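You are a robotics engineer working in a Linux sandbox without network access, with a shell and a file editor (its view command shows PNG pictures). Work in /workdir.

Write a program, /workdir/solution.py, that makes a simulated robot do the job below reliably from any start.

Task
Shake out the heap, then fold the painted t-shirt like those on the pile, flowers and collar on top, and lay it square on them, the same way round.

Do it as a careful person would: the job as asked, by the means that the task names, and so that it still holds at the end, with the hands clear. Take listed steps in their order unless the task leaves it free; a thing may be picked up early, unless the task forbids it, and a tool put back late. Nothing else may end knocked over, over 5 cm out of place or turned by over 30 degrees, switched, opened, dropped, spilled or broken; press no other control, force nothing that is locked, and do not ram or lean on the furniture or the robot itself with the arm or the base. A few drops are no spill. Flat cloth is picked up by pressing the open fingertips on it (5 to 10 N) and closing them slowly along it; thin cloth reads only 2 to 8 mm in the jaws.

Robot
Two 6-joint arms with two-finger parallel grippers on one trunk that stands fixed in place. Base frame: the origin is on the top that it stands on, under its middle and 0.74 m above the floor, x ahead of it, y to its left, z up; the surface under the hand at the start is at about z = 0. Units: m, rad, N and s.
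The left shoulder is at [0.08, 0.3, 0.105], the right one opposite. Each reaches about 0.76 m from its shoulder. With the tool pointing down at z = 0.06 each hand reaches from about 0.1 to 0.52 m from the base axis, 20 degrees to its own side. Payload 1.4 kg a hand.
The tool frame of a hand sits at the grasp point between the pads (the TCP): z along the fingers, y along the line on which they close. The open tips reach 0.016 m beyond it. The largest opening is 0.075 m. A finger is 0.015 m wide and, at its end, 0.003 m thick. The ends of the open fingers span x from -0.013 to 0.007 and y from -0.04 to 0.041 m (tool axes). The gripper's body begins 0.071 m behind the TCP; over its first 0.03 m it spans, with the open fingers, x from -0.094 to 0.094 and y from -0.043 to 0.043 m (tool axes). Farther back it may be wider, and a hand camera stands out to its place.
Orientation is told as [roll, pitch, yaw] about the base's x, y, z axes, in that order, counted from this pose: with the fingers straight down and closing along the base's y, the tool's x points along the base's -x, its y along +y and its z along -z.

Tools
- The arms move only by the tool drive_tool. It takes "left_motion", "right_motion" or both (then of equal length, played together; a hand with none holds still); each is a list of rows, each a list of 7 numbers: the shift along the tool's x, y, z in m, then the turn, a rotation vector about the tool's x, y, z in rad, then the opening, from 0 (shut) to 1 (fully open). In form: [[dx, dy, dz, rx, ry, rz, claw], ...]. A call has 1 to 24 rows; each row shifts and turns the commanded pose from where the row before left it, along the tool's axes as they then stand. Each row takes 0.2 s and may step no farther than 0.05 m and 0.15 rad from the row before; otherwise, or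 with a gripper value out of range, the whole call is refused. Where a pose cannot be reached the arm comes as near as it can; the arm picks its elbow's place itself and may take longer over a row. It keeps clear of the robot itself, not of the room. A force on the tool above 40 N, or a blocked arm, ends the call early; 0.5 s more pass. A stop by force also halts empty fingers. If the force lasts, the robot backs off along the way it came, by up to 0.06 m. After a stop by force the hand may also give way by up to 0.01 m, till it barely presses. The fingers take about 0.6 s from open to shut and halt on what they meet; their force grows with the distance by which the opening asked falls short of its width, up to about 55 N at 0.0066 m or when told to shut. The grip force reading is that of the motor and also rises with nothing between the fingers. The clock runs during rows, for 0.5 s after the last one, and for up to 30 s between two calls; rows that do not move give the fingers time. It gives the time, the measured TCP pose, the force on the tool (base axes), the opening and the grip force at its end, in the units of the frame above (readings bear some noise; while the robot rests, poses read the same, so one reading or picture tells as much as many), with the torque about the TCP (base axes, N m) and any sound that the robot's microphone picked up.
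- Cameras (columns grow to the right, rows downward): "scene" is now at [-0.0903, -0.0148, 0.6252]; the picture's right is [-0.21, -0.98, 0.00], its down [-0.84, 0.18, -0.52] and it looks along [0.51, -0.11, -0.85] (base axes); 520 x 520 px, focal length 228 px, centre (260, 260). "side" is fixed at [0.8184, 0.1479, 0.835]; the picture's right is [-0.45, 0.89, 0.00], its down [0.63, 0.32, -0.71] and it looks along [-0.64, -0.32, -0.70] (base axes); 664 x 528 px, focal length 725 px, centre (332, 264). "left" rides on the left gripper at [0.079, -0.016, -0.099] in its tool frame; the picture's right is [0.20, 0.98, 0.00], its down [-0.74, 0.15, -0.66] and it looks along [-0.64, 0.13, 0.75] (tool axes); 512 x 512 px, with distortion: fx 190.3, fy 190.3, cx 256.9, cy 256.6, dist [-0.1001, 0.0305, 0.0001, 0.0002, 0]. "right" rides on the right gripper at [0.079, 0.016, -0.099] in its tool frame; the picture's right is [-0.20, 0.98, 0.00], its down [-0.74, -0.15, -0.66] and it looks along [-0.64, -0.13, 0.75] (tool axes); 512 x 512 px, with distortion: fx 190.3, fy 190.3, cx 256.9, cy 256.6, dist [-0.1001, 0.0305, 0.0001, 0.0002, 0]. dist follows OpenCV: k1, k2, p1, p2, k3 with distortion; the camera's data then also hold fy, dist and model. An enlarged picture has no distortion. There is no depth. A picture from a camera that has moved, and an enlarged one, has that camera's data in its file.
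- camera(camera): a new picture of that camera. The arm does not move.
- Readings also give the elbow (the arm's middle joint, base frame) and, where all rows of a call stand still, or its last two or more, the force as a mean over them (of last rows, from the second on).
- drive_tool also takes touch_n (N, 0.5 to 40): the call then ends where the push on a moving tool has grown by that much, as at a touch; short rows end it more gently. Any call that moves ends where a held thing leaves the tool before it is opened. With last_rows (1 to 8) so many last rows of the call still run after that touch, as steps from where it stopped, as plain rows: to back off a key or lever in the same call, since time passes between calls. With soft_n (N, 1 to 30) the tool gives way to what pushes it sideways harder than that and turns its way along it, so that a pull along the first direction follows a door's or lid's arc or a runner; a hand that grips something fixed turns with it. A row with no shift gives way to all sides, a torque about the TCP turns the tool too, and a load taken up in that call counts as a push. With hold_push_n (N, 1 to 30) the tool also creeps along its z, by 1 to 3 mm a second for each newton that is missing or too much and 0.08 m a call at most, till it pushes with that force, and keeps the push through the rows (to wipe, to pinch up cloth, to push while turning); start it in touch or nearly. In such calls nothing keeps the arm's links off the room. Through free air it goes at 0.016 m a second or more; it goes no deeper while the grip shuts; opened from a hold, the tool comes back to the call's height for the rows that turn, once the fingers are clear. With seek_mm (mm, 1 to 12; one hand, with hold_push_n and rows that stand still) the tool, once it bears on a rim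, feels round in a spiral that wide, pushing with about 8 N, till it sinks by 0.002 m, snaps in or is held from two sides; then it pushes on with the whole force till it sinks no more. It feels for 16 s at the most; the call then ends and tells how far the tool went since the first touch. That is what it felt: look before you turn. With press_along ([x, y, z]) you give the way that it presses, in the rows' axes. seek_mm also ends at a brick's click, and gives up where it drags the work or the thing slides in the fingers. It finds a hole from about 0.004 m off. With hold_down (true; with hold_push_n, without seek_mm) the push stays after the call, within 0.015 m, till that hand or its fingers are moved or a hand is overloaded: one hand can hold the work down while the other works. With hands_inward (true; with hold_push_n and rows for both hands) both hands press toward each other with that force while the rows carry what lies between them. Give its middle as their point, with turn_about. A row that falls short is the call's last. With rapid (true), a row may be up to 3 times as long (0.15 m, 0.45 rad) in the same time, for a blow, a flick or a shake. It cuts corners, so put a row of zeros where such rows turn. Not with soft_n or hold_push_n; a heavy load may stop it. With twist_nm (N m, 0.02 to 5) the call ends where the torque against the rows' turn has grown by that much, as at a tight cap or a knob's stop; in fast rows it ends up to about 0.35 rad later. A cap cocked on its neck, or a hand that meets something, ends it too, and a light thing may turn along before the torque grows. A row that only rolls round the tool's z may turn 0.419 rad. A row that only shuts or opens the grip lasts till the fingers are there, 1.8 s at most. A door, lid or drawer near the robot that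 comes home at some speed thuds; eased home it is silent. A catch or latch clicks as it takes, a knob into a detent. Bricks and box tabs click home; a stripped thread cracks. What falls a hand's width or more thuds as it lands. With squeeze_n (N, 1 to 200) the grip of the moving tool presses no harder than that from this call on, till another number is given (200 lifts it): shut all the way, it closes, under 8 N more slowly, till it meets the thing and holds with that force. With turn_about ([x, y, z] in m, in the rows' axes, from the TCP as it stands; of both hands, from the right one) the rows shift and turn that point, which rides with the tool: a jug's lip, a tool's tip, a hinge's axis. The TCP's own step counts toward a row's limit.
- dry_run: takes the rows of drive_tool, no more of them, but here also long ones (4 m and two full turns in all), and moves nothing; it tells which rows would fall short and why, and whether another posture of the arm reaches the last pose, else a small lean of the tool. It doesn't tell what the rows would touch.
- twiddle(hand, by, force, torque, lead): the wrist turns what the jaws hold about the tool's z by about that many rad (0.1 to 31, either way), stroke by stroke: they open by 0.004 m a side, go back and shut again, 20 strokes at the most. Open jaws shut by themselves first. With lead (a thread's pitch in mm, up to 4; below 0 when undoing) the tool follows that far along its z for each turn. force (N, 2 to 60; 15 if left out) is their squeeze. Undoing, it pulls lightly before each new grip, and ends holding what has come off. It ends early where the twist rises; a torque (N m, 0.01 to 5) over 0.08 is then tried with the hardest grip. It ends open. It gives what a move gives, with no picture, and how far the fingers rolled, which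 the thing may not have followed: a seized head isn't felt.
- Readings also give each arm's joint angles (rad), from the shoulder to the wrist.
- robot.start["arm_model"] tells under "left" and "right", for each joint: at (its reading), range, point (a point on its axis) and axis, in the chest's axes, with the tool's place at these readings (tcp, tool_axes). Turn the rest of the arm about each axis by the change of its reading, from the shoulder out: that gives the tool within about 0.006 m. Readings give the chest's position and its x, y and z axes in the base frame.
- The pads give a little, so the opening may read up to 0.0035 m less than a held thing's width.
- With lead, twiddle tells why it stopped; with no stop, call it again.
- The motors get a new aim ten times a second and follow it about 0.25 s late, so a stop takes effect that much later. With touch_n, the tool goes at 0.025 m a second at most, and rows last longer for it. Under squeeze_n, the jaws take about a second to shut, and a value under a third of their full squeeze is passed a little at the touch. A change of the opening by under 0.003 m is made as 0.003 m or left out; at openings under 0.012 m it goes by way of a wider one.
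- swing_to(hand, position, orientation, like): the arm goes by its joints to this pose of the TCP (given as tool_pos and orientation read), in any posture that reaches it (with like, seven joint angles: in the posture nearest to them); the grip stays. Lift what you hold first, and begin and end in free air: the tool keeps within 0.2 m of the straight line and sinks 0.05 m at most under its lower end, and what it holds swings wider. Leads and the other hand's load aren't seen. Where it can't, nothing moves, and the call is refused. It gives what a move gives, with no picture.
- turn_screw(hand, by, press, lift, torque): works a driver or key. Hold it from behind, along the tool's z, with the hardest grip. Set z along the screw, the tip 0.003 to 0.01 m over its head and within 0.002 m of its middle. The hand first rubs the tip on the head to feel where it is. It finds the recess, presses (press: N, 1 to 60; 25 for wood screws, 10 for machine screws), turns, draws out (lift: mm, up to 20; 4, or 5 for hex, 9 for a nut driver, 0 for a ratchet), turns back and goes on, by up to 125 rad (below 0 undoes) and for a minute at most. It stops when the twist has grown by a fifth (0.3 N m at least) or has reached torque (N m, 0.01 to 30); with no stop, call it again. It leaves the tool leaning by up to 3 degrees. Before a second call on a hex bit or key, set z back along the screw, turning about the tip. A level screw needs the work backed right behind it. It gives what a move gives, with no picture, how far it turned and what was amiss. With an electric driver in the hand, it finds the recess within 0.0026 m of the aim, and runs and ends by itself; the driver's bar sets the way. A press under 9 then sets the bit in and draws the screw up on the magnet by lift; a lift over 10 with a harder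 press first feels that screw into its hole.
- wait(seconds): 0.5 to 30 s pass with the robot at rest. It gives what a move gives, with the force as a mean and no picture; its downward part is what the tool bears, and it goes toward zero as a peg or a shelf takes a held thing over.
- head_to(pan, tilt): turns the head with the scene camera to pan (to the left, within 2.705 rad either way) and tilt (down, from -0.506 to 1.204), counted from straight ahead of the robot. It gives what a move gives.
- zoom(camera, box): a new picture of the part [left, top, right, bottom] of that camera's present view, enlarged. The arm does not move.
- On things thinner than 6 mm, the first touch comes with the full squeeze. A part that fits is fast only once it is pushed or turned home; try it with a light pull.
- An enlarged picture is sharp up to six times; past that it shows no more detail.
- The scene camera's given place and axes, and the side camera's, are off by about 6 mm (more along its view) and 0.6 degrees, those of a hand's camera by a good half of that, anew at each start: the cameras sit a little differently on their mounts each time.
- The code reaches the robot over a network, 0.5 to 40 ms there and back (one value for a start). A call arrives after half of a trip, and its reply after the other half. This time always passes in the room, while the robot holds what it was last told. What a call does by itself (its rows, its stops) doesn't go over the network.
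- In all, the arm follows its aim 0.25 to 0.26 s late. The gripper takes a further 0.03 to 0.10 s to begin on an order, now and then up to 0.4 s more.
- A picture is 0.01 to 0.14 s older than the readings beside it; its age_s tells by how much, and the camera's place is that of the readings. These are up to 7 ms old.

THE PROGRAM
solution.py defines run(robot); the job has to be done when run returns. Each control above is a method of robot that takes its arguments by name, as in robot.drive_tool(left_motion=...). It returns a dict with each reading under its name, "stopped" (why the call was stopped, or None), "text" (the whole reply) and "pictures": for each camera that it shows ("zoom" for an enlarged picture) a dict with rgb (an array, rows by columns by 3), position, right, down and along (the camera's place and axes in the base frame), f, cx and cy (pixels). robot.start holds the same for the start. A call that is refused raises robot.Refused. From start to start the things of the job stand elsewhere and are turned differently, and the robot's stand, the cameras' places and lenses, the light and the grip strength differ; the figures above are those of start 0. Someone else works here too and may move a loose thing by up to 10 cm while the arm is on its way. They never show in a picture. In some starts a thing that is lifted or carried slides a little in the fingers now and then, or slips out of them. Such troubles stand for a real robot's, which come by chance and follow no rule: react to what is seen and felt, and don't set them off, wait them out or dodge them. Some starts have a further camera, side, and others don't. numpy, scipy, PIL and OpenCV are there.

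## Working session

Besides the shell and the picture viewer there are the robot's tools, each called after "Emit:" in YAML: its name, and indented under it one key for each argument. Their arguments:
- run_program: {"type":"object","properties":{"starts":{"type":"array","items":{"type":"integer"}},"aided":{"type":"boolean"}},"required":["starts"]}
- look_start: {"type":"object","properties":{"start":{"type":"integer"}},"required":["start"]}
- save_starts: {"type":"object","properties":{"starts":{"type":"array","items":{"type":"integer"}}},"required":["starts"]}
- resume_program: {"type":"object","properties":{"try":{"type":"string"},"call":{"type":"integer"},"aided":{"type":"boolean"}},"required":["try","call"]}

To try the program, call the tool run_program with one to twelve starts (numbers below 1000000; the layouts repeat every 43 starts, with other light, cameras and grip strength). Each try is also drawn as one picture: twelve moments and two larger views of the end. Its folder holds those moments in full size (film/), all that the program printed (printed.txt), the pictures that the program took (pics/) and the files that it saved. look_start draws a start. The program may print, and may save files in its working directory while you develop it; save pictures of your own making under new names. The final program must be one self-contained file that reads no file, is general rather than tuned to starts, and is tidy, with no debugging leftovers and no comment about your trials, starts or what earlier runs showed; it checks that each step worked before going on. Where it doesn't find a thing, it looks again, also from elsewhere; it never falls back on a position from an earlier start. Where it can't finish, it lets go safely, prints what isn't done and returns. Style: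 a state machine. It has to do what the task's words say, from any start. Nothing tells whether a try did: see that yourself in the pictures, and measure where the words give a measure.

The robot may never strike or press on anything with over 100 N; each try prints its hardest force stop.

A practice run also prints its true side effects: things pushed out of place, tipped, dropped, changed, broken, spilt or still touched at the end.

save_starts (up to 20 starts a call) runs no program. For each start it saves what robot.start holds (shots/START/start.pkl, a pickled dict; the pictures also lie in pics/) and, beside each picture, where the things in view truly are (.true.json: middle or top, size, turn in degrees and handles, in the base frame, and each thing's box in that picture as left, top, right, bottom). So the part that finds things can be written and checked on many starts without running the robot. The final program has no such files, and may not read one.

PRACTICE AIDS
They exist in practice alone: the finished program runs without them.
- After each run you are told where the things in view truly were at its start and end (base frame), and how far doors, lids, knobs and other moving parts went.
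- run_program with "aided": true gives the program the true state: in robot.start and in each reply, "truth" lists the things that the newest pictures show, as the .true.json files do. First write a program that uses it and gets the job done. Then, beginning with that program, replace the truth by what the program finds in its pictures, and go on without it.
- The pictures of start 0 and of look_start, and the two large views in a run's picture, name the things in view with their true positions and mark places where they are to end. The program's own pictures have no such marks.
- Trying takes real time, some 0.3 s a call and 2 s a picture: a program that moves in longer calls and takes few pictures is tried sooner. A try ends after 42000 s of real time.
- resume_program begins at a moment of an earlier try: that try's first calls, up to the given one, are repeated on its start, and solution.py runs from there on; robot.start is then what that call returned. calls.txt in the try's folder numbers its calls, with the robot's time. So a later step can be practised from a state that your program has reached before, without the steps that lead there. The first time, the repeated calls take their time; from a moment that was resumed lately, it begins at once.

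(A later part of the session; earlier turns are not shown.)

```bash
cd /workdir/dev; cat p4.py
```

```text
# ---------------------------------------------------------- handling cloth

Grip = namedtuple("Grip", "point axes")
Route = namedtuple("Route", "cost side poses heights ends_on_pile")


class Sight:
    """The shirt in one view: its cells, its outline, the part of that which is clear of hidden places, and its tips."""

    def __init__(self, view, mask, hidden):
        self.view, self.grid, self.mask, self.hidden = view, view.grid, mask, hidden
        self.middle = self.grid.xy[mask].mean(0)
        self.rim = self.grid.outline(mask)
        self.edge = self.rim[self.grid.sample(self.grid.depth(hidden), self.rim) < -0.005]
        disc = np.mgrid[-1:1.01:0.2, -1:1.01:0.2].reshape(2, -1).T
        disc = disc[norm(disc) < 1.01] * 0.04
        covered = self.grid.sample(mask, self.rim[:, None] + disc)
        share = ndimage.uniform_filter1d(covered.mean(1), 5, mode="wrap")
        peaks = np.flatnonzero((share == ndimage.minimum_filter1d(share, 25, mode="wrap")) & (share < 0.43))
        self.corners = []
        for i in peaks[np.argsort(share[peaks])]:
            if all(norm(self.rim[i] - corner[0]) > 0.015 for corner in self.corners):
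                self.corners.append((self.rim[i], unit(covered[i] @ disc), share[i]))


class Box:
    """The rectangle round a folded shirt: its frame, whose y points to the collar, its half sizes, and how well the shirt keeps to it."""

    def __init__(self, rim, collar):
        angle, low, high = self.bounds(rim, collar)
        self.frame, self.collar = Site(spun((low + high) / 2, angle), angle), across(heading(angle))
        self.width, self.length = (high - low) / 2
        self.fill = cv2.contourArea(rim.astype(np.float32)) / np.prod(high - low)
        self.bulge = np.abs(self.frame.own(rim)[:, 0]).max() - self.width

    @staticmethod
    def bounds(rim, collar):
        angle = bearing(collar) - np.pi / 2
        for _ in range(3):
            x, y = spun(rim, -angle).T
            levels = np.linspace(*np.percentile(y, [25, 80]), 12)
            middles = [(near.min() + near.max()) / 2 for near in (x[np.abs(y - level) < 0.006] for level in levels)]
            angle -= np.arctan(np.polyfit(levels, middles, 1)[0])
        return angle, *np.percentile(spun(rim, -angle), [4, 96], axis=0)

    def fits(self):
        return 0.165 < 2 * self.width < 0.21 and 0.39 < 2 * self.length < 0.46 and self.fill > 0.85 and self.bulge < 0.02


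class Packet(Box):
    """The rectangle round the shirt once it is folded in half, set by its fold, since the collar's end may lie loose."""

    @staticmethod
    def bounds(rim, collar):
        angle = bearing(collar) - np.pi / 2
        for reach in (0.05, 0.03, 0.02):
            x, y = spun(rim, -angle).T
            left, right = np.percentile(x[y < y.min() + 0.09], [12, 88])
            central = np.abs(x - (left + right) / 2) < 0.06
            fold = central & (y < np.percentile(y[central], 15) + reach)
            turned, angle = angle, angle + np.arctan(np.polyfit(x[fold], y[fold], 1)[0])
        return turned, np.array([left, np.median(y[fold])]), np.array([right, np.percentile(y, 96)])

    def fits(self):
        return 0.16 < 2 * self.width < 0.215 and 0.19 < 2 * self.length < 0.275 and self.fill > 0.75 and self.bulge < 0.035


class Site:
    """A place and direction on the table at which a move, told in its own frame, is made."""

    def __init__(self, origin, angle):
        self.origin, self.angle = origin, np.asarray(angle)

    def __call__(self, points):
        points = np.asarray(points, float)
        if self.angle.ndim:
            points = points[..., None, :]
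        return at(self.origin + spun(points[..., :2], self.angle), points[..., 2])

    def own(self, points):
        return spun(points[..., :2] - self.origin, -self.angle)

    def ways(self, ways):
        return {hand: self(way) for hand, way in ways.items()}


class Haul:
    """Ways for both hands to draw the folded shirt by its fold over the table and up onto the pile.

    A pose is the shirt's middle and its angle; side tells which side of it the left hand holds.
    """
    CORNERS = np.array([(x, y, 0) for x in (-0.09, 0.09) for y in (-0.115, 0.0, 0.105)])
    # The way up: the distance left to go, the fingertips' height, the share left of a sideways offset, overshot to draw
    # the tail in line, and the height that is added to let a tail that lags far to one side swing under the hands.
    CLIMB = np.array([(0.28, 0.1, 1, 0.07), (0.2, 0.115, 0.25, 0.065), (0.12, 0.135, -0.2, 0.035), (0.034, 0.125, -0.15, 0.005),
                      (0.011, 0.093, 0, 0), (0.0, 0.065, 0, 0)])
    STOPS = np.mgrid[0.15:0.66:0.035, -0.5:0.4:0.035, -np.pi:3.1:np.pi / 12].reshape(3, -1).T
    REGRIP = 4.0

    def __init__(self, bench):
        self.bench, pile = bench, bench.pile
        offsets = np.linspace(-0.16, 0.16, 17)
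        middles = Site(pile.middle, pile.angle)(np.stack(np.broadcast_arrays(offsets * self.CLIMB[:, 2:3], self.CLIMB[:, :1], 0), -1))
        climbs = at(middles[..., :2], pile.angle)
        strains = np.minimum(*[self.strain(climbs[0], side) for side in (1, -1)])
        self.climb = climbs[:, (strains + 0.5 * self.cramped(climbs[0]) + 30 * np.abs(offsets)).argmin()]

    @staticmethod
    def lag(poses):
        """How far to the side the shirt's tail ends if it follows the poses like a trailer."""
        frames = Site(poses[:, :2], poses[:, 2])
        heads, tail = frames([0, -0.1, 0]), frames([0, 0.03, 0])[0]
        for head in np.vstack(np.linspace(heads[:-1], heads[1:], 8, axis=1)):
            tail = head + (tail - head) / max(norm(tail - head) / 0.13, 1)
        return abs((tail - head)[:2] @ heading(poses[-1, 2]))

    @staticmethod
    def unwound(poses, side):
        """The poses with the angles that they are reached at without crossing the arms."""
        return at(poses, side * np.pi / 2 + wrap(poses[..., 2] - side * np.pi / 2))

    @staticmethod
    def tips(hand, points):
        """Where fingertips must be to hold cloth at points: far out they point outward, and there their reach ends."""
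        outward = points[..., :2] - BASE[hand]
        short = np.interp(norm(outward), [0.5, 0.72, 0.791, 0.991], [0.0, 0.014, 0.014, 0.214])
        return points - at(outward * (short / norm(outward))[..., None], 0)

    def strain(self, poses, side, z=0.04):
        """How hard it is for the arms to hold the shirt in poses."""
        site = Site(poses[:, :2], poses[:, 2])
        points = {hand: site([0.07 * side * SIDE[hand], -0.1, z]) for hand in HANDS}
        line = self.unwound(poses, side)[:, 2] - side * np.pi / 2
        crossed = sum((SIDE[hand] * (bearing(point[:, :2] - BASE[hand]) - line) - 1.35).clip(0) for hand, point in points.items())
        return 8 * crossed ** 2 + sum(self.bench.reach.cost(hand, self.tips(hand, point)) for hand, point in points.items())

    def cramped(self, poses):
        return self.bench.unfit(Site(poses[:, :2], poses[:, 2])(self.CORNERS)).sum(0)

    def costs(self, starts, ends, side):
        """How bad it is to go straight between poses; the shirt follows best forward, less well sideways and not backward."""
        poses = np.linspace(*np.broadcast_arrays(self.unwound(starts, side), self.unwound(ends, side)), 6)
        steps = np.diff(poses, axis=0)
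        aside, back = np.moveaxis(spun(steps[..., :2], -poses[1:, :, 2] + steps[..., 2] / 2), -1, 0)
        sliding = 2 * np.abs(aside - 0.06 * steps[..., 2]) + 0.5 * np.abs(back) + 30 * back.clip(0) + 0.6 * np.abs(steps[..., 2])
        later = poses[1:].reshape(-1, 3)
        return sliding.sum(0) + 0.5 * (self.strain(later, side) + self.cramped(later)).reshape(5, -1).max(0)

    def onward(self, poses, side):
        """How bad it is to go straight from poses to the pile and up on it."""
        return self.costs(poses, self.climb[0], side) + 0.5 * self.strain(self.climb[2:], side, 0.12).max()

    def trouble(self, poses):
        return np.minimum(self.onward(poses, 1), self.onward(poses, -1)).clip(None, 2 * self.REGRIP)

    def routes(self, pose, pinching):
        """Routes from a pose, the best first, given each side's cost to pinch."""
        firsts = {side: 0.4 * pinching[side] + self.costs(pose, self.STOPS, side) for side in (1, -1)}
        seconds = {side: self.onward(self.STOPS, side) for side in (1, -1)}
        regrip = {side: self.REGRIP + self.strain(self.STOPS, side, 0.0) for side in (1, -1)}
        options = [(side, side == then, firsts[side] + seconds[then] + (side != then) * regrip[then]) for side in (1, -1) for then in (1, -1)]
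        for _ in range(9):
            side, onto, costs = min(options, key=lambda option: option[2].min())
            stop, cost = self.STOPS[costs.argmin()], costs.min()
            costs += 2 * (norm((self.STOPS - stop) * [1, 1, 0.15]) < 0.08) + 0.7
            marks = self.unwound(np.array([pose, stop, self.climb[0]][:2 + onto]), side)
            poses = np.vstack([np.linspace(here, there, 2 + int(norm((there - here) * [1, 1, 0.2]) / 0.11))[1:] for here, there in zip(marks, marks[1:])])
            heights = np.full(len(poses), 0.025)
            if onto:
                poses = np.vstack([poses, self.unwound(self.climb, side)[1:]])
                climb = self.CLIMB[:, 1] + self.CLIMB[:, 3] * np.interp(self.lag(np.vstack([pose, poses])), [0.025, 0.04], [0, 1])
                heights = np.r_[np.linspace(climb[0], self.CLIMB[0, 1], len(heights))[::-1], climb[1:]]
            yield Route(cost, side, np.vstack([marks[0], poses]), np.r_[0.025, heights], onto)


class Bench:
    """The robot at its table: what it sees, and the moves that it makes with cloth."""
    PRESS, JAW = 7.0, 0.04
    # The way of a fold: its share and height as parts of the whole shift, then a share of the last stroke and a rise.
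    ARCH = np.array([(0, 0, 0, 0), (0.1, 0.16, 0, 0), (0.3, 0.33, 0, 0), (0.5, 0.32, 0, 0), (0.7, 0.18, 0, 0), (0.87, 0.06, 0, 0),
                     (1, 0, 0, 0), (1, 0, 0.6, 0.002), (1, 0, 1, 0.05)])

    def __init__(self, robot):
        self.eye = Eye(robot)
        self.room, self.grid = self.eye.room, self.eye.GRID
        self.arms = Arms(robot, self.eye)
        self.reach = Reach(self.room)
        self.pile = self.gauge = None
        self.holding, self.botched = set(), []

    def look(self):
        view = self.eye.view()
        self.pile.follow(view)
        table = self.room.inside(self.grid.xy) > -0.15
        hidden = self.pile.mask(self.grid)
        parts = blobs(morph(view.cloth & table & ~hidden, cv2.MORPH_OPEN, 2), 1500)
        if not parts:
            raise Setback("the shirt is not to be seen")
        return Sight(view, parts[0], hidden)

    def grips(self, *choices, slack=1.1):
        """Poses to pinch in and their cost, the best first; a choice gives each hand a point and a way of closing."""
        found = []
        for spots in choices:
            options = {hand: (self.arms.aim(hand)[0][None], self.arms.aim(hand)[1][None], np.zeros(1), np.ones(1)) for hand in HANDS}
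            for hand, (point, closing) in spots.items():
                axes, costs = self.arms.pinch_options(hand, point, closing, slack)
                costs += 100 * (self.room.inside(point) < 0.02) + 100 * (self.pile.distance(point) < 0.025 and point[2] < self.pile.HEIGHT)
                costs += sum(1.5 * ((axes * old[hand].axes).sum((1, 2)) > 2.7) for old in self.botched if hand in old and norm(old[hand].point - point) < 0.03)
                options[hand] = np.array([point, point + 0.04 * UP]), axes, costs, axes[:, :2, 1] @ closing > 0
            left, right = options["left"], options["right"]
            gaps = apart((left[0][:, None, None], left[1][:, None]), (right[0][:, None, None], right[1])).min(0)
            costs = left[2][:, None] + right[2] + 1200 * (0.026 - gaps).clip(0) + 12 * (0.05 - gaps).clip(0)
            flips = 2 * left[3][:, None] + right[3]
            for flip in np.unique(flips):
                best = np.unravel_index(np.where(flips == flip, costs, np.inf).argmin(), costs.shape)
                found.append(({hand: Grip(spots[hand][0], options[hand][1][i]) for hand, i in zip(HANDS, best) if hand in spots}, costs[best]))
        return sorted(found, key=lambda each: each[1])

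    @staticmethod
    def either_way(*spots):
        return [dict(zip(HANDS, order)) for order in (spots, spots[::-1])]

    def best_course(self, choices, course):
        """Of the ways to pinch, the one that best allows the course to follow: the cost, the grips and the course's goals."""
        plans = []
        for grips, cost in choices:
            if cost < min(choices[0][1] + 5, 14):
                goals, more = self.arms.attitudes(*course(grips))
                lifted = leg(**{hand: (grip.point + 0.025 * UP, grip.axes, None) for hand, grip in grips.items()})
                fault = self.arms.plan([lifted, *through(goals)], 1)[2]
                plans += [(cost + 0.25 * more + 300 * fault, grips, goals)] * int(fault < 0.014)
        if not plans:
            raise Setback("the hands have no room for the next move")
        return min(plans, key=lambda plan: plan[0])

    def rough_costs(self, spots, slack):
        """Roughly what it costs to pinch with both hands, for many pairs of points and ways of closing."""
        (left, costs), (right, more) = (self.arms.pinch_options(hand, *spots[hand], slack, True) for hand in HANDS)
        gaps = apart((spots["left"][0][:, None, None], left[:, :, None]), (spots["right"][0][:, None, None], right[:, None]))
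        return (costs[:, :, None] + more[:, None] + 600 * (0.03 - gaps).clip(0)).min((1, 2))

    def pinch(self, grips, least=0.001):
        """Press the open fingertips on the cloth, close them slowly along it, lift a little and check how much they hold."""
        arms = self.arms
        self.botched.append(grips)
        arms.travel(**{hand: (point + 0.055 * UP, axes, self.JAW) for hand, (point, axes) in grips.items()})
        aims = {hand: (point + at(point - arms.pose(hand)[0], 0), axes) for hand, (point, axes) in grips.items()}

        def above(height):
            return {hand: (point + height * UP, axes, None) for hand, (point, axes) in aims.items()}

        def pressed(share, jaw=None):
            return {hand: (*arms.pressing(hand, *aim, share * self.PRESS), jaw) for hand, aim in aims.items()}

        self.holding |= set(grips)
        arms.press(leg(0.02, **above(0.006)), leg(rows=3, **pressed(0.9)))
        try:
            arms.press(leg(rows=7, **pressed(1.15, 0.0)), leg(rows=2, **pressed(1.0)))
        except Setback:
            arms.press(leg(rows=3, **pressed(1.0, 0.0)))
        arms.press(leg(0.02, **above(0.025)))
        self.check_hold(least)
        self.botched.clear()

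    def check_hold(self, least=0.001):
        if any(self.arms.width(hand) < least for hand in self.holding):
            raise Setback("a hand holds too little cloth")

    def release(self, *hands, rise=0.06):
        """Let go, and draw the fingers back and up."""
        def each(back, slant=0, jaw=None):
            aims = {hand: self.arms.aim(hand) for hand in hands}
            return {hand: (point + 0.003 * UP + back * unit(0.6 * UP - slant * axes[:, 2]), None, jaw) for hand, (point, axes) in aims.items()}

        self.arms.move_best([leg(rows=4, **each(0, jaw=0.03)), leg(0.03, **each(share * rise, slant))]
                            for share, slant in ((1, 1), (1, 0), (0.5, 1), (0.5, 0), (0, 0)))
        self.holding -= set(hands)

    def unfit(self, xy):
        """How bad a place on the table is for cloth to lie."""
        xy = xy[..., :2]
        feet = np.minimum(np.minimum(norm(xy - BASE["left"]), norm(xy - BASE["right"])), norm(xy)) - 0.06
        walls = self.room.from_walls(xy)
        room = np.array([self.pile.distance(xy) - 0.01, feet, self.room.inside(xy), walls - 0.03, xy[..., 0] - 0.04])
        return (30 * (-room).clip(0) + 2 * (0.04 - room).clip(0, 0.04)).sum(0)

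    def sites(self, ways, cloth, angles, later, trouble):
        """Sites at which the hands can follow their ways, the cloth finds room and later points are in reach."""
        x, y, angle = (a.ravel() for a in np.meshgrid(np.arange(0.12, 0.56, 0.015), np.arange(-0.33, 0.34, 0.015), angles))
        origin, costs = np.c_[x, y], 0.5 * np.hypot(x - 0.3, y)

        def reaching(site, points):
            return sum(np.min([self.reach.cost(hand, site(each)) for hand in HANDS if key != OTHER[hand]], 0).max(0)
                       for key, each in points.items())

        def cramped(site):
            spots = [site(point) for each in later.values() for point in each]
            return sum(150 * (0.04 - np.minimum(self.pile.distance(spot), self.room.inside(spot) + 0.01)).clip(0) for spot in spots)

        def crowded(site):
            points = {hand: site(ways[hand]) if hand in ways else self.arms.aim(hand)[0] for hand in HANDS}
            return 50 * crowding(*[(point, self.holding_axes(hand, point)) for hand, point in points.items()]).max(0)

        for term, keep in ((lambda site: reaching(site, {hand: way[[0, -1]] for hand, way in ways.items()}), 12000),
                           (lambda site: reaching(site, ways) + 2.5 * reaching(site, later) + cramped(site) + self.unfit(site(cloth)).sum(0), 1200),
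                           (trouble, 400), (crowded, 400)):
            for part in np.array_split(np.arange(len(costs)), 24):
                costs[part] += term(Site(origin[part], angle[part]))
            best = np.argsort(costs)[:keep]
            origin, angle, costs = origin[best], angle[best], costs[best]
        penalties = np.zeros(len(costs))
        for _ in range(10):
            best = (costs + penalties).argmin()
            yield Site(origin[best], angle[best]), costs[best]
            penalties += 0.5 * (norm(origin - origin[best]) + 0.2 * np.abs(angle - angle[best]) < 0.035)

    def site(self, ways, cloth, angles, later, trouble=lambda site: 0):
        """The best of the sites whose ways the arms can really take, and its cost."""
        tried = []
        for site, cost in self.sites(ways, np.array(cloth), np.radians(angles), later, trouble):
            extra = 200 * self.arms.plan(self.along(site.ways(ways)), 1)[2]
            tried.append((site, cost + extra))
            if extra < 0.3:
                break
        return min(tried, key=lambda each: each[1])

    @staticmethod
    def holding_axes(hand, point):
        """Axes for hanging cloth, the fingers pointing the more outward the higher and farther they are."""
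        tilt = np.minimum(2.4 * point[..., 2] + 3 * (norm(point[..., :2] - BASE[hand]) - 0.48).clip(0), 1.3)
        return tool_axes(hand, point, tilt[..., None] * [1, 0, 0])

    def along(self, ways, step=0.06):
        """Legs that take held cloth through each hand's points."""
        return [leg(step, **{hand: (point, self.holding_axes(hand, point), None) for hand, point in zip(ways, points)})
                for points in zip(*ways.values())]

    def hoist(self, ways):
        """Lift held cloth to the first points of the ways, straight or else by going up them backward."""
        heres = {hand: self.arms.aim(hand)[0] for hand in ways}
        last = len(next(iter(ways.values()))) - 1
        routes = []
        for join in dict.fromkeys((last // 2, 1, 0, last)):
            for rise in (0.12, 0.04):
                first = {hand: (at(here + 0.15 * (ways[hand][join] - here), here[2] + rise), None, None) for hand, here in heres.items()}
                routes.append([leg(0.07, **first), *self.along({hand: way[join::-1] for hand, way in ways.items()}, 0.07)])
        self.arms.move_best(routes)
        self.check_hold()

    def shake(self, way, times):
        """Jerk the hanging cloth to and fro along a way."""
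        aims = {hand: self.arms.aim(hand) for hand in self.holding}
        back, rest = ({hand: (*each, None) for hand, each in goals.items()} for goals in (aims, dict.fromkeys(aims, (None, None))))
        jerks = [{hand: (point + size * unit(way - drop * UP), axes, None) for hand, (point, axes) in aims.items()}
                 for size, drop in ((0.1, 0.2), (0.07, 0.5), (0.05, 1.0))]
        self.arms.move_best(through([jerk, back, rest], 0.14) * times for jerk in jerks)
        self.check_hold()

    def onto(self, poses, ways):
        """The ways, with a start put before them on which the hands swing round from their poses and rise where there is room."""
        left, right = (np.array([poses[hand][0], ways[hand][0]]) for hand in HANDS)
        angles = wrap(bearing(left - right) - np.pi / 2) + np.pi / 2
        shares, options = np.array([0.0, 0.25, 0.6]), []
        angle, span = (np.interp(shares, [0, 1], ends) for ends in (angles, norm(left - right)))
        for power, early, out in np.mgrid[0.8:2.1:0.6, 0:0.31:0.3, 0:0.11:0.05].reshape(3, -1).T:
            middle = (left + right)[0] / 2 + np.outer(shares + early * (shares > 0), np.diff(left + right, axis=0) / 2) + np.outer(shares > 0, [out, 0, 0])
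            start = {hand: at(middle[:, :2] + SIDE[hand] * span[:, None] / 2 * heading(angle), np.interp(shares ** power, [0, 1], ends[:, 2]))
                     for hand, ends in zip(HANDS, (left, right))}
            options.append((sum(self.reach.cost(hand, start[hand][1:] + nudge).sum() for hand in HANDS for nudge in ([0, 0, 0], [-0.03, 0, 0.02]))
                            + 0.1 * power + 0.2 * early + out, start))
        start = min(options, key=lambda option: option[0])[1]
        return {hand: np.vstack([start[hand], ways[hand]]) for hand in HANDS}

    def slung(self, poses, holds, ways):
        """The course from poses onto two ways and along them, with the cloth between the hands untwisted.

        A hold is the axes in which a hand has pinched, with the direction in which the cloth runs from there to the other hand.
        """
        ways = self.onto(poses, ways)
        edges = ways["left"] - ways["right"]
        edges /= norm(edges)[:, None]
        wishes = {}
        for hand, (axes, run) in holds.items():
            fingers = Rotation.from_rotvec(-np.minimum(2.4 * ways[hand][:, 2:], 1.2) * edges).apply(-UP)
            held, hung = (np.stack([edge, down, np.cross(edge, down)], -1) for edge, down in ((at(run, 0), -UP), (-SIDE[hand] * edges, fingers)))
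            wishes[hand] = np.concatenate([poses[hand][1][None], (hung @ held.T @ axes)[1:]])
        return ways, wishes

    @staticmethod
    def widened(goals, by):
        """The goals with the hands farther apart."""
        return [{hand: (point + by / 2 * unit(point - each[OTHER[hand]][0]), *rest) for hand, (point, *rest) in each.items()} for each in goals]

    def tauten(self, goal, most, step):
        """Draw the hands apart from a goal till the cloth between them is taut; gives how much farther than the goal's that is."""
        span, extra = norm(goal["left"][0] - goal["right"][0]), 0.0
        while True:
            self.arms.move(*through(self.widened([goal], extra), 0.05))
            self.check_hold()
            held_back = span + extra - norm(self.arms.pose("left")[0] - self.arms.pose("right")[0])
            if held_back > 0.014 or span + extra >= most:
                return extra - 2 * max(held_back - 0.018, 0)
            extra = min(extra + step, most - span + 1e-6)

    @staticmethod
    def anchor(grip, way):
        """The point by which a grip holds the cloth that lies a certain way from it, once the fingers have gathered the rest."""
        return grip.point + at(way * (0.02 * abs(grip.axes[:2, 1] @ way) + 0.007 * abs(across(grip.axes[:2, 1]) @ way)), 0)

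    def fold(self, choices, target, stroke, twist=0.0):
        """Pinch the cloth, carry the held points over and down to their targets, twisted outward, and stroke them open in letting go."""
        shares, heights, strokes, rises = self.ARCH.T[..., None]
        onward = unit(sum(target(grip.point) - grip.point for grip in choices[0][0].values())[:2])
        leaning = Rotation.from_rotvec(0.8 * shares * at(across(onward), 0)).as_matrix()

        def course(grips):
            shifts = {hand: target(self.anchor(grip, onward)) - grip.point for hand, grip in grips.items()}
            twists = {hand: twist * np.sign((grips[OTHER[hand]].point - grip.point)[:2] @ across(onward)) for hand, grip in grips.items()}
            ways = {hand: grips[hand].point + shares * shift + stroke * strokes * at(onward, 0) + (0.02 + heights * norm(shift) + rises) * UP
                    for hand, shift in shifts.items()}
            return ({hand: self.pile.over(way) for hand, way in ways.items()},
                    {hand: leaning @ turn(2, twists[hand] * shares[:, 0]) @ grip.axes for hand, grip in grips.items()})

        _, grips, goals = self.best_course(choices, course)
        self.pinch(grips)
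        self.arms.move(*through(goals[:-3]))
        self.arms.move_true(*through(goals[-3:-2]))
        self.check_hold()
        self.arms.move_true(leg(rows=3, **{hand: (point, axes, 0.03) for hand, (point, axes, _) in goals[-3].items()}), *through(goals[-2:], 0.02))
        self.holding = set()

    def put_down(self):
        """Lower whatever the hands hold toward the middle of the table and let it go."""
        arms = self.arms
        heres = {hand: arms.aim(hand)[0] for hand in self.holding}
        try:
            if any(here[2] > 0.12 and arms.width(hand) > 0.001 for hand, here in heres.items()):
                spots = {hand: np.array([0.28, 0.12 * SIDE[hand] * (len(heres) - 1), 0.1]) for hand in heres}
                arms.move_best([self.along({hand: [at(here + share * (spots[hand] - here), 0.1), spots[hand]]
                                            for hand, here in heres.items()}) for share in (0.9, 0.5, 0.0)])
        finally:
            if heres:
                self.release(*heres, rise=0.04)
```

```bash
cd /workdir/dev; cat p3.py; sed -n 1,80p p1.py
```

```text
# ------------------------------------------------------------------ motion

def leg(step=0.048, rows=1, curved=False, **goals):
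    """A stretch of way, straight or curved round the arm's foot.

    Each hand's goal is (point, axes, jaw), with None for no change.
    """
    return step, rows, curved, goals


def through(goals, step=0.035):
    return [leg(step, **each) for each in goals]


class Arms:
    """Both arms, commanded by where their fingertips are to be."""

    def __init__(self, robot, eye):
        self.robot, self.room = robot, eye.room
        self.reply = robot.start
        self.error = {hand: np.zeros(9) for hand in HANDS}
        self.sent = {hand: self.reading(hand) for hand in HANDS}
        self.wish = {hand: self.sent[hand][1] for hand in HANDS}
        self.jaw = {hand: OPENING for hand in HANDS}
        self.rests, self.balks = {}, 0
        self.dice = np.random.default_rng(0)

    def find_rest(self, hand, eye, cloth):
        """A pose in which the arm hides the least of the table, and none of these points, from the scene camera."""
        swing, radius, z = np.mgrid[-1.3:0.65:0.1, 0.22:0.58:0.04, 0.1:0.17:0.06].reshape(3, -1)
        points = at(BASE[hand] + radius[:, None] * heading(-SIDE[hand] * swing), z)
        axes = tool_axes(hand, points, np.outer(2 * z + 3 * (radius - 0.38).clip(0), [1, 0, 0]))
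        balls = forward(hand, inverse(hand, points, axes))[2]
        table = at(np.mgrid[0.1:0.72:0.04, -0.4:0.45:0.04].reshape(2, -1).T, 0)
        table = table[self.room.inside(table) > 0]
        hidden = [(eye.uncovered(table, each, BALLS) < 0.02).mean() + 2 * (eye.uncovered(cloth, each, BALLS) < 0.04).mean() for each in balls]
        costs = (hidden + 10 * self.room.fault(hand, points, axes) + 2 * (0.035 - self.room.clearance(balls)).clip(0)
                 + 0.03 * norm(points - self.sent[hand][0]))
        self.rests[hand] = points[costs.argmin()], axes[costs.argmin()]

    def reading(self, hand):
        roll, pitch, yaw = self.reply[hand + "_orientation"]
        axes = turn(2, yaw) @ turn(1, pitch) @ turn(0, roll) @ DOWN
        return np.array(self.reply[hand + "_tool_pos"]) + axes @ TIP, axes

    @staticmethod
    def corrected(hand, pose, error):
        """The true pose behind a reading, given offsets of the joints and a shift."""
        tip, axes, _ = forward(hand, inverse(hand, *pose) + error[:6])
        return tip + error[6:], axes

    def uncorrected(self, hand, point, axes):
        error = self.error[hand]
        return forward(hand, inverse(hand, point - error[6:], axes) - error[:6])[:2]

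    def pose(self, hand):
        return self.corrected(hand, self.reading(hand), self.error[hand])

    def aim(self, hand):
        return self.corrected(hand, self.sent[hand], self.error[hand])

    def balls(self, hand):
        return forward(hand, inverse(hand, *self.pose(hand)))[2]

    def width(self, hand):
        return self.reply[hand + "_grip_width"]

    def trace(self, legs):
        """Each hand's way in small steps of point, attitude and jaw; its last wish for axes; where the legs end."""
        ways = {}
        for hand in HANDS:
            point, axes = self.aim(hand)
            ways[hand] = [np.r_[point, attitude(hand, point, axes), self.jaw[hand]]]
        wishes, marks = dict(self.wish), [0]
        for _, _, curved, goals in legs:
            ends = {hand: way[-1].copy() for hand, way in ways.items()}
            for hand, (point, wish, jaw) in goals.items():
                end = ends[hand]
                end[:3], end[6] = end[:3] if point is None else point, end[6] if jaw is None else jaw
                if point is not None or wish is not None:
                    wishes[hand] = wishes[hand] if wish is None else wish
                    angles = attitude(hand, end[:3], wishes[hand])
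                    if wish is None:
                        angles[2] = end[5] + wrap(angles[2] - end[5])
                    end[3:6] = self.room.lean(hand, end[:3], angles)[0]
            count = 1 + int(max(max(norm((ends[hand] - way[-1])[:3]) / 0.02, norm((ends[hand] - way[-1])[3:6]) / 0.12)
                                for hand, way in ways.items()))
            for hand, way in ways.items():
                steps = np.linspace(way[-1], ends[hand], count + 1)
                if curved:
                    outward = steps[[0, -1], :2] - BASE[hand]
                    swing, radius = np.linspace(*np.c_[bearing(outward), norm(outward)], count + 1).T
                    steps[:, :2] = BASE[hand] + radius[:, None] * heading(swing)
                way.extend(steps[1:])
            marks.append(marks[-1] + count)
        return {hand: np.array(way) for hand, way in ways.items()}, wishes, marks

    def plan(self, legs, unchecked=0):
        """The poses of each moving hand row by row, the last wishes for axes, and the worst fault on the way."""
        ways, wishes, marks = self.trace(legs)
        moving = [hand for hand in HANDS if any(hand in each[-1] for each in legs)]
        for hand in moving:
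            ways[hand][:, 3:6] = self.room.lean_along(hand, ways[hand][:, :3], ways[hand][:, 3:6])
        poses = {hand: (way[:, :3], tool_axes(hand, way[:, :3], way[:, 3:6])) for hand, way in ways.items()}
        faults = [self.room.fault(hand, *poses[hand]) for hand in moving] + [crowding(poses["left"], poses["right"])]
        shifts = np.max([norm(np.diff(points, axis=0)) for points, _ in poses.values()], 0)
        turns = np.max([Rotation.from_matrix(axes[:-1].swapaxes(1, 2) @ axes[1:]).magnitude() for _, axes in poses.values()], 0)
        grace = (1.3 - np.r_[0, np.cumsum(shifts)] / 0.2).clip(0, 1)
        fault = max((each - each[0] * grace)[marks[unchecked]:].max() for each in faults)
        stations, careful = [], 0.6 * ndimage.minimum_filter1d(apart(poses["left"], poses["right"]), 7)[1:].clip(0.04)
        for (step, count, _, _), first, last in zip(legs, marks, marks[1:]):
            steps = np.minimum(step, careful + 2 * (careful - 0.04).clip(0))
            times = np.maximum(np.maximum(shifts / steps, turns / np.where(steps > 0.05, 0.3, 0.14))[first:last], 1e-6)
            times = np.r_[0, np.cumsum(times)]
            count = max(count, int(np.ceil(times[-1] - 0.03)))
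            stations += list(np.interp(np.linspace(0, times[-1], count + 1)[1:], times, np.arange(first, last + 1)))
        rows = {hand: np.array([np.interp(stations, np.arange(len(column)), column) for column in ways[hand].T]).T for hand in moving}
        return ({hand: [(row[:3], tool_axes(hand, row[:3], row[3:6]), row[6]) for row in rows[hand]] for hand in moving},
                wishes, fault)

    def rows(self, ways, most_shift, most_turn):
        """Relative rows for drive_tool; a step that is too long is cut up."""
        rows = {hand: [] for hand in ways}
        last = {hand: (self.sent[hand][0] - self.sent[hand][1] @ TIP, self.sent[hand][1]) for hand in ways}
        for poses in zip(*ways.values()):
            goals = {hand: (point - axes @ TIP, axes, jaw) for hand, (point, axes, jaw) in zip(ways, poses)}
            parts = int(max(max(norm(goals[hand][0] - last[hand][0]) / most_shift,
                                norm(rotvec(last[hand][1], goals[hand][1])) / most_turn) for hand in ways)) + 1
            for hand, (point, axes, jaw) in goals.items():
                shift, spin = (point - last[hand][0]) / parts, rotvec(last[hand][1], axes) / parts
                frame = last[hand][1]
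                for _ in range(parts):
                    rows[hand].append([float(v) for v in (*(frame.T @ shift), *spin, np.clip(jaw / OPENING, 0, 1))])
                    frame = frame @ Rotation.from_rotvec(spin).as_matrix()
                last[hand] = point, axes
        return rows

    def move(self, *legs):
        self.move_best([legs])

    def press(self, *legs):
        """Play legs whose goals lie beyond what the hands touch."""
        self.play(*self.plan(legs)[:2], False)

    def move_best(self, routes):
        legs, ways, wishes = self.choose(routes)
        self.play(ways, wishes, any(each[0] > 0.05 for each in legs))

    def choose(self, routes):
        """The first clear one of the routes, else the best if it is nearly clear, with its plan."""
        plans = []
        for legs in routes:
            plans.append((legs, *self.plan(legs)))
            if plans[-1][3] < 0.004:
                break
        *best, fault = min(plans, key=lambda plan: plan[3])
        if fault > 0.014:
            raise Setback("the arms have no clear way")
        return best

    def move_true(self, *legs):
        """Play legs with the hands' lag made up for, if there is room for that."""
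        self.move_best([self.made_up(legs), legs])

    def play(self, ways, wishes, rapid):
        ways = {hand: [(*self.uncorrected(hand, point, axes), jaw) for point, axes, jaw in way]
                for hand, way in ways.items()}
        rows = self.rows(ways, *((0.149, 0.449) if rapid else (0.0499, 0.149)))
        self.wish = wishes
        options = {"rapid": True} if rapid else {}
        for first in range(0, max(map(len, rows.values())), 24):
            part = {hand + "_motion": rows[hand][first:first + 24] for hand in rows}
            self.reply = self.robot.drive_tool(**part, **options)
            stopped = self.reply["stopped"]
            trouble = stopped or ("hand out of reach" in self.reply["text"] and "a hand fell short")
            if trouble:
                for hand in ways:
                    self.jaw[hand] = part[hand + "_motion"][-1][6] * OPENING
                    self.settle(hand, not stopped)
                raise Setback(trouble)
        for hand, way in ways.items():
            self.sent[hand], self.jaw[hand] = way[-1][:2], way[-1][2]

    def settle(self, hand, anew):
        """Take the measured pose for the commanded one, as it is after a stop or else once it is sent anew."""
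        self.sent[hand] = self.reading(hand)
        if anew:
            with suppress(self.robot.Refused):
                self.reply = self.robot.swing_to(hand=hand, position=self.reply[hand + "_tool_pos"], like=self.reply[hand + "_joint angles"],
                                                 orientation=self.reply[hand + "_orientation"])

    @staticmethod
    def pressing(hand, point, axes, force):
        """The pose to send a hand to, so that its soft joints press straight down at a point with a force."""
        q = inverse(hand, point, axes)
        levers = (forward(hand, q[..., None, :] + 0.01 * np.eye(6))[0] - forward(hand, q[..., None, :])[0])[..., 2] / 0.01
        tip, axes, _ = forward(hand, q - force * levers / STIFFNESS)
        return tip - 0.004 * UP, axes

    def pinch_options(self, hand, point, closing, slack, rough=False):
        """The best axes for level fingertips that close near a direction, and their costs."""
        yaw, tilt = np.radians(np.mgrid[-180:180:20, -39:40:13] if rough else np.mgrid[-180:180:10, -48:49:6]).reshape(2, -1)
        point, closing = point[..., None, :], closing[..., None, :]
        axes = turn(2, bearing(closing) - np.pi / 2 + yaw) @ turn(1, tilt) @ DOWN
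        faults = self.room.fault(hand, point, axes) * (1 + rough)
        if not rough:
            faults += self.room.fault(hand, *self.pressing(hand, point, axes, 8.0)) + self.room.fault(hand, point + 0.055 * UP, axes)
        roll = attitude(hand, point, axes)[..., 2]
        costs = 1000 * faults + (np.sin(yaw) / slack) ** 4 + 2 * tilt ** 2 + 12 * tilt ** 4 + 0.1 * roll ** 2 + 100 * (np.abs(roll) > 1.85)
        best = np.argsort(costs)[..., :12 if rough else 90]
        return np.take_along_axis(axes, best[..., None, None], -3), np.take_along_axis(costs, best, -1)

    def attitudes(self, ways, wishes):
        """Goals that take both hands on from their first poses, turned as nearly as room allows to the wished axes; their cost."""
        grid = np.mgrid[-0.6:1.81:0.15, -0.9:0.91:0.3, -1.8:1.81:0.45].reshape(3, -1).T
        stages = []
        for i in range(len(ways["left"])):
            options, edge = [], unit(ways["left"][i] - ways["right"][i])
            for hand in HANDS:
                point, wish = ways[hand][i], wishes[hand][i]
                angles = np.vstack([attitude(hand, point, wish), grid])
                axes = tool_axes(hand, point, angles)
                balls = forward(hand, inverse(hand, point, axes))[2]
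                costs = 300 * self.room.fault(hand, point, axes) + 2 * (1 - axes @ (edge @ wish) @ edge) + 0.7 * (1 - axes[:, :, 2] @ wish[:, 2])
                best = np.argsort(costs)[:150] if stages else [0]
                options.append((angles[best], costs[best], balls[best, 4:]))
            angles, costs, balls = zip(*options)
            gaps = cdist(balls[0].reshape(-1, 3), balls[1].reshape(-1, 3)).reshape(balls[0].shape[:2] * 2) - BERTHS[4:, None, None] - BERTHS[4:]
            total = costs[0][:, None] + costs[1] + 400 * (0.03 - gaps.min((1, 3))).clip(0)
            changes = [cdist(now, before, "sqeuclidean") for now, before in zip(angles, stages[-1][0] if stages else angles)]
            if stages:
                total += (((stages[-1][1] + changes[0][..., None]).min(1))[:, None] + changes[1]).min(2)
            stages.append((angles, total, changes))
        chosen, ahead = [], 0
        for angles, total, changes in reversed(stages):
            picks = np.unravel_index((total + ahead).argmin(), total.shape)
            ahead = changes[0][picks[0]][:, None] + changes[1][picks[1]]
            chosen.insert(0, [each[pick] for each, pick in zip(angles, picks)])
        return self.polished(ways, wishes, np.array(chosen))

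    def polished(self, ways, wishes, rough):
        """Goals with rough attitudes bettered, so that the arms keep clear between the marks too; their cost."""
        marks = np.arange(len(rough))
        blend = (1 - np.abs(np.arange(0.25, marks[-1] + 0.1, 0.25)[:, None] - marks)).clip(0)
        edges = ways["left"] - ways["right"]
        edges = (edges / norm(edges)[:, None])[..., None]

        def misfits(free):
            angles = np.concatenate([np.broadcast_to(rough[:1], (len(free), 1, 2, 3)), free.reshape(len(free), -1, 2, 3)], 1)
            parts, poses = [np.diff(angles, axis=1), 10 * (np.abs(angles[..., 1:]) - [1.25, 1.88]).clip(0)], []
            for i, hand in enumerate(HANDS):
                points = blend @ ways[hand]
                poses.append((points, tool_axes(hand, points, blend @ angles[:, :, i])))
                astray = tool_axes(hand, ways[hand], angles[:, :, i]) - wishes[hand]
                parts += [150 * self.room.fault(hand, *poses[-1]), astray @ wishes[hand].swapaxes(1, 2) @ edges, 0.6 * astray[..., 2]]
            parts.append(200 * (0.03 - apart(*poses)).clip(0))
            return np.hstack([part.reshape(len(free), -1) for part in parts])

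        def slopes(free):
            values = misfits(free + 0.01 * np.eye(len(free) + 1, len(free), -1))
            return (values[1:] - values[0]).T / 0.01

        fit = least_squares(lambda free: misfits(free[None])[0], rough[1:].ravel() + 0.003, slopes, max_nfev=25, ftol=1e-3)
        return [{hand: (ways[hand][i], tool_axes(hand, ways[hand][i], angles), None) for hand, angles in zip(HANDS, pair)}
                for i, pair in enumerate(fit.x.reshape(-1, 2, 3), 1)], 2 * fit.cost

    def made_up(self, legs):
        """The legs with their goals shifted by as much as the hands now trail together, and as each sags."""
        lags = {hand: np.clip(self.aim(hand)[0] - self.pose(hand)[0], -0.02, [0.02, 0.02, 0.03]) for hand in legs[0][-1]}
        trailing = np.mean(list(lags.values()), 0)
        return [(*pace, {hand: (point + at(trailing, lags[hand][2]), *rest) for hand, (point, *rest) in goals.items()}) for *pace, goals in legs]

    def detour(self, goals):
        """Legs by which the hands get round each other and the room, if growing random trees from both ends finds any."""
        poses = [{hand: self.aim(hand) for hand in HANDS}, {hand: goals.get(hand, self.aim(hand))[:2] for hand in HANDS}]
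        ends = np.array([[np.r_[point, self.room.lean(hand, point, attitude(hand, point, axes))[0]]
                          for hand, (point, axes) in each.items()] for each in poses])
        scale, moving = np.array([1.0, 1.0, 1.0, 0.2, 0.2, 0.12]), np.array([[hand in goals] for hand in HANDS])

        def faults(states):
            pair = [(each[:, :3], tool_axes(hand, each[:, :3], each[:, 3:])) for hand, each in zip(HANDS, states.swapaxes(0, 1))]
            floor = (ends[:, None, :, 2] + 0.4 * (norm(states[..., :2] - ends[:, None, :, :2]) - 0.03).clip(0)).min(0).clip(None, 0.07)
            return sum(map(self.room.fault, HANDS, *zip(*pair))) + crowding(*pair) + (floor - states[..., 2]).clip(0).sum(-1)

        def advance(here, there):
            states = np.linspace(here, there, 2 + int(norm((there - here) * scale).max() / 0.015))
            grace = (1.3 - norm((states - ends[:, None]) * scale).max(-1) / 0.15).clip(0, 1)
            good = np.argmax(np.r_[faults(states) > 0.002 + end_faults @ grace, True])
            return states[good - 1 if good == len(states) else max(good - 2, 0)]

        def grow(tree, target):
            path = min(tree, key=lambda path: np.square((path[-1] - target) * scale).sum())
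            tree.append([*path, advance(path[-1], target)])
            return tree[-1][-1]

        end_faults, trees, dice = faults(ends), [[[end]] for end in ends], self.dice
        for count in range(500):
            target = ends[0] + dice.uniform(-0.3, 1.3, (2, 1)).clip(0, 1) * (ends[1] - ends[0])
            target += moving * dice.uniform(0, 0.14, (2, 1)) * dice.normal(size=(2, 6)) / scale
            reached = grow(trees[count % 2], target)
            if np.allclose(grow(trees[1 - count % 2], reached), reached):
                path = trees[0][-1] + trees[1][-1][-2::-1]
                while len(path) > 1:
                    path = next((path[i:] for i in range(len(path) - 1, 1, -1) if np.allclose(advance(path[0], path[i]), path[i])), path[1:])
                    yield leg(0.06, **{hand: (state[:3], tool_axes(hand, state[:3], state[3:]), goals[hand][2])
                                       for hand, state in zip(HANDS, path[0]) if hand in goals})
                return

    def travel(self, **goals):
        """Go through free air to goals, from above where there is room; a way that the robot has balked at is tried last."""
        ends = [point for hand in goals for point in (goals[hand][0], self.aim(hand)[0])]
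        height = 0.12 if self.room.pile and self.room.pile.distance(ends).min() < 0.02 else 0.09
        lifts = {hand: (at(self.aim(hand)[0], height), None, None) for hand in goals if self.aim(hand)[0][2] < height - 0.02}
        overs = {hand: (at(point, max(height, point[2])), *rest) for hand, (point, *rest) in goals.items()}
        downs = {hand: goal for hand, goal in goals.items() if goal[0][2] < height}

        def route(turns):
            if not turns:
                return list(self.detour(goals))
            swings = [leg(0.08, curved=True, **{hand: overs[hand] for hand in hands if hand in overs}) for hands in turns]
            return [each for each in (leg(0.07, **lifts), *swings, leg(0.03, **downs)) if each[-1]]

        orders = [[HANDS], [HANDS[:1], HANDS[1:]], [HANDS[1:], HANDS[:1]]][:2 * len(goals) - 1] + [None] * 2
        first, self.balks = self.balks % len(orders), self.balks + 1
        self.move_best(filter(None, map(route, orders[first:] + orders[:first])))
        self.balks = 0

    def park(self, *hands):
        """Take hands out of the scene camera's view of the table; where no way is found, the robot is left to find one."""
        goals = {hand: (*self.rests[hand], None) for hand in hands or HANDS if norm(self.aim(hand)[0] - self.rests[hand][0]) > 0.04}
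        for hand in goals if self.balks >= 3 else ():
            with suppress(self.robot.Refused):
                self.reply = self.robot.swing_to(hand=hand, position=(goals[hand][0] + 0.04 * UP).tolist(),
                                                 orientation=Rotation.from_matrix(goals[hand][1] @ DOWN).as_euler("xyz").tolist())
                self.sent[hand] = self.reading(hand)
        if goals:
            self.travel(**goals)


def calibrate(arms, eye):
    """Show the fingertips over free spots of the table, touch them, and fit the arms' and the camera's errors."""
    grid, room = eye.GRID, eye.room
    sights, touches = [], []
    for hand in HANDS:
        options = []
        for xy in np.mgrid[0.16:0.6:0.035, -0.3:0.31:0.035].reshape(2, -1).T:
            point = at(xy, 0.04)
            angles, fault = room.lean(hand, point, np.zeros(3))
            if fault > 0 or abs(angles[0]) > 0.5 or room.inside(xy) < 0.05:
                continue
            axes = tool_axes(hand, point, angles + np.outer([-0.9, -0.45, 0, 0.45, 0.9], UP))
            poses = {hand: (point, axes), OTHER[hand]: arms.aim(OTHER[hand])}
            faults = room.fault(hand, point, axes) + room.fault(hand, at(xy, 0), axes) + crowding(poses["left"], poses["right"])
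            margins = [min(eye.uncovered(point, balls[:-2], BALLS[:-2] + 0.012), eye.uncovered(point, arms.balls(OTHER[hand]), BALLS))
                       for balls in forward(hand, inverse(hand, point, axes))[2]] - 100 * faults
            if margins.max() > 0.02:
                options.append((point, axes[margins.argmax()]))
        tried, wanted = [], len(sights) + 6
        while len(sights) < wanted and len(tried) < 9:
            free = -grid.depth(eye.view().cloth)
            options = [(point, axes) for point, axes in options if grid.sample(free, point) > 0.05]
            if not options:
                break
            apart = [min([norm(point - t) for t in tried], default=-norm(point - [0.3, 0, 0])) for point, _ in options]
            point, axes = options.pop(int(np.argmax(apart)))
            tried.append(point)
            try:
                arms.travel(**{hand: (point, axes, 0.0)})
                pose = arms.reading(hand)
                picture = eye.close_up([pose[0] + 0.07 * at(heading(k * np.pi / 2), 0) for k in range(4)])
                pixel = find_fingertip(picture, pose[0], pose[1][:, 2])
                if pixel is not None:
                    sights.append((hand, pose, picture, pixel))
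                arms.press(leg(0.008, **{hand: (*arms.pressing(hand, at(point, -0.004), axes, 4.0), None)}))
                touches.append((hand, arms.reading(hand)))
            except Setback:
                continue
        arms.park(hand)
    fit_errors(arms, eye, sights, touches)


def fit_errors(arms, eye, sights, touches):
    spread = np.array([0.01] * 3 + [0.006] * 3 + ([0.015, 0.015, 0.02, 0.04, 0.04, 0.03] + [0.003] * 3) * 2)

    def misfit(x):
        errors = dict(zip(HANDS, x[6:].reshape(2, 9)))
        gaps = [Arms.corrected(hand, pose, errors[hand])[0][2] for hand, pose in touches]
        for hand, pose, picture, pixel in sights:
            point, _ = Arms.corrected(hand, pose, errors[hand])
            gaps += list((project(picture, point, x[:6]) - pixel) * norm(point - picture["position"]) / picture["f"])
        return np.array(gaps) / 0.002

    def soft(x):
        gaps = misfit(x * spread)
        return np.r_[gaps / (1 + (gaps / 2.5) ** 2) ** 0.35, x]

    x = least_squares(soft, np.zeros(24), max_nfev=12).x * spread
    eye.error = x[:6]
    arms.error = dict(zip(HANDS, x[6:].reshape(2, 9)))
"""Shake out a t-shirt, fold it like those on the pile and lay it on them."""
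import time
from collections import namedtuple
from contextlib import suppress

import cv2
import numpy as np
from scipy import ndimage
from scipy.optimize import least_squares
from scipy.spatial.distance import cdist
from scipy.spatial.transform import Rotation

HANDS = ("left", "right")
OTHER = {"left": "right", "right": "left"}
SIDE = {"left": 1.0, "right": -1.0}
UP = np.array([0.0, 0.0, 1.0])


class Setback(Exception):
    """A step did not work; the state machine looks again and decides anew."""


# ---------------------------------------------------------------- geometry

def unit(v):
    return np.asarray(v, float) / max(np.linalg.norm(v), 1e-9)


def norm(v):
    return np.linalg.norm(v, axis=-1)


def across(v):
    return np.stack([-v[..., 1], v[..., 0]], -1)


def heading(angle):
    return np.stack([np.cos(angle), np.sin(angle)], -1)


def bearing(v):
    return np.arctan2(v[..., 1], v[..., 0])


def spun(v, angle):
    return v * np.cos(angle)[..., None] + across(v) * np.sin(angle)[..., None]


def wrap(angle):
    return (angle + np.pi) % (2 * np.pi) - np.pi


def at(xy, z):
    xy = np.asarray(xy, float)
    return np.stack(np.broadcast_arrays(xy[..., 0], xy[..., 1], z), -1)


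def turn(axis, angle):
    """Rotation matrices about the x (0), y (1) or z (2) axis."""
    angle = np.asarray(angle, float)
    i, j = (axis + 1) % 3, (axis + 2) % 3
    m = np.zeros(angle.shape + (3, 3))
    m[..., axis, axis] = 1
    m[..., i, i] = m[..., j, j] = np.cos(angle)
    m[..., j, i] = np.sin(angle)
    m[..., i, j] = -np.sin(angle)
    return m


def rotvec(start, end):
    return Rotation.from_matrix(start.T @ end).as_rotvec()


# -------------------------------------------------------------- kinematics
# Poses are those of the point between the fingertips.

DOWN = np.diag([-1.0, 1.0, -1.0])
BASE = {"left": np.array([0.06, 0.3]), "right": np.array([0.06, -0.3])}
SHOULDER = (0.02, 0.105)
UPPER_ARM, FOREARM, FOREARM_BEND, WRIST = 0.264, 0.2522, 0.2402, 0.074
```

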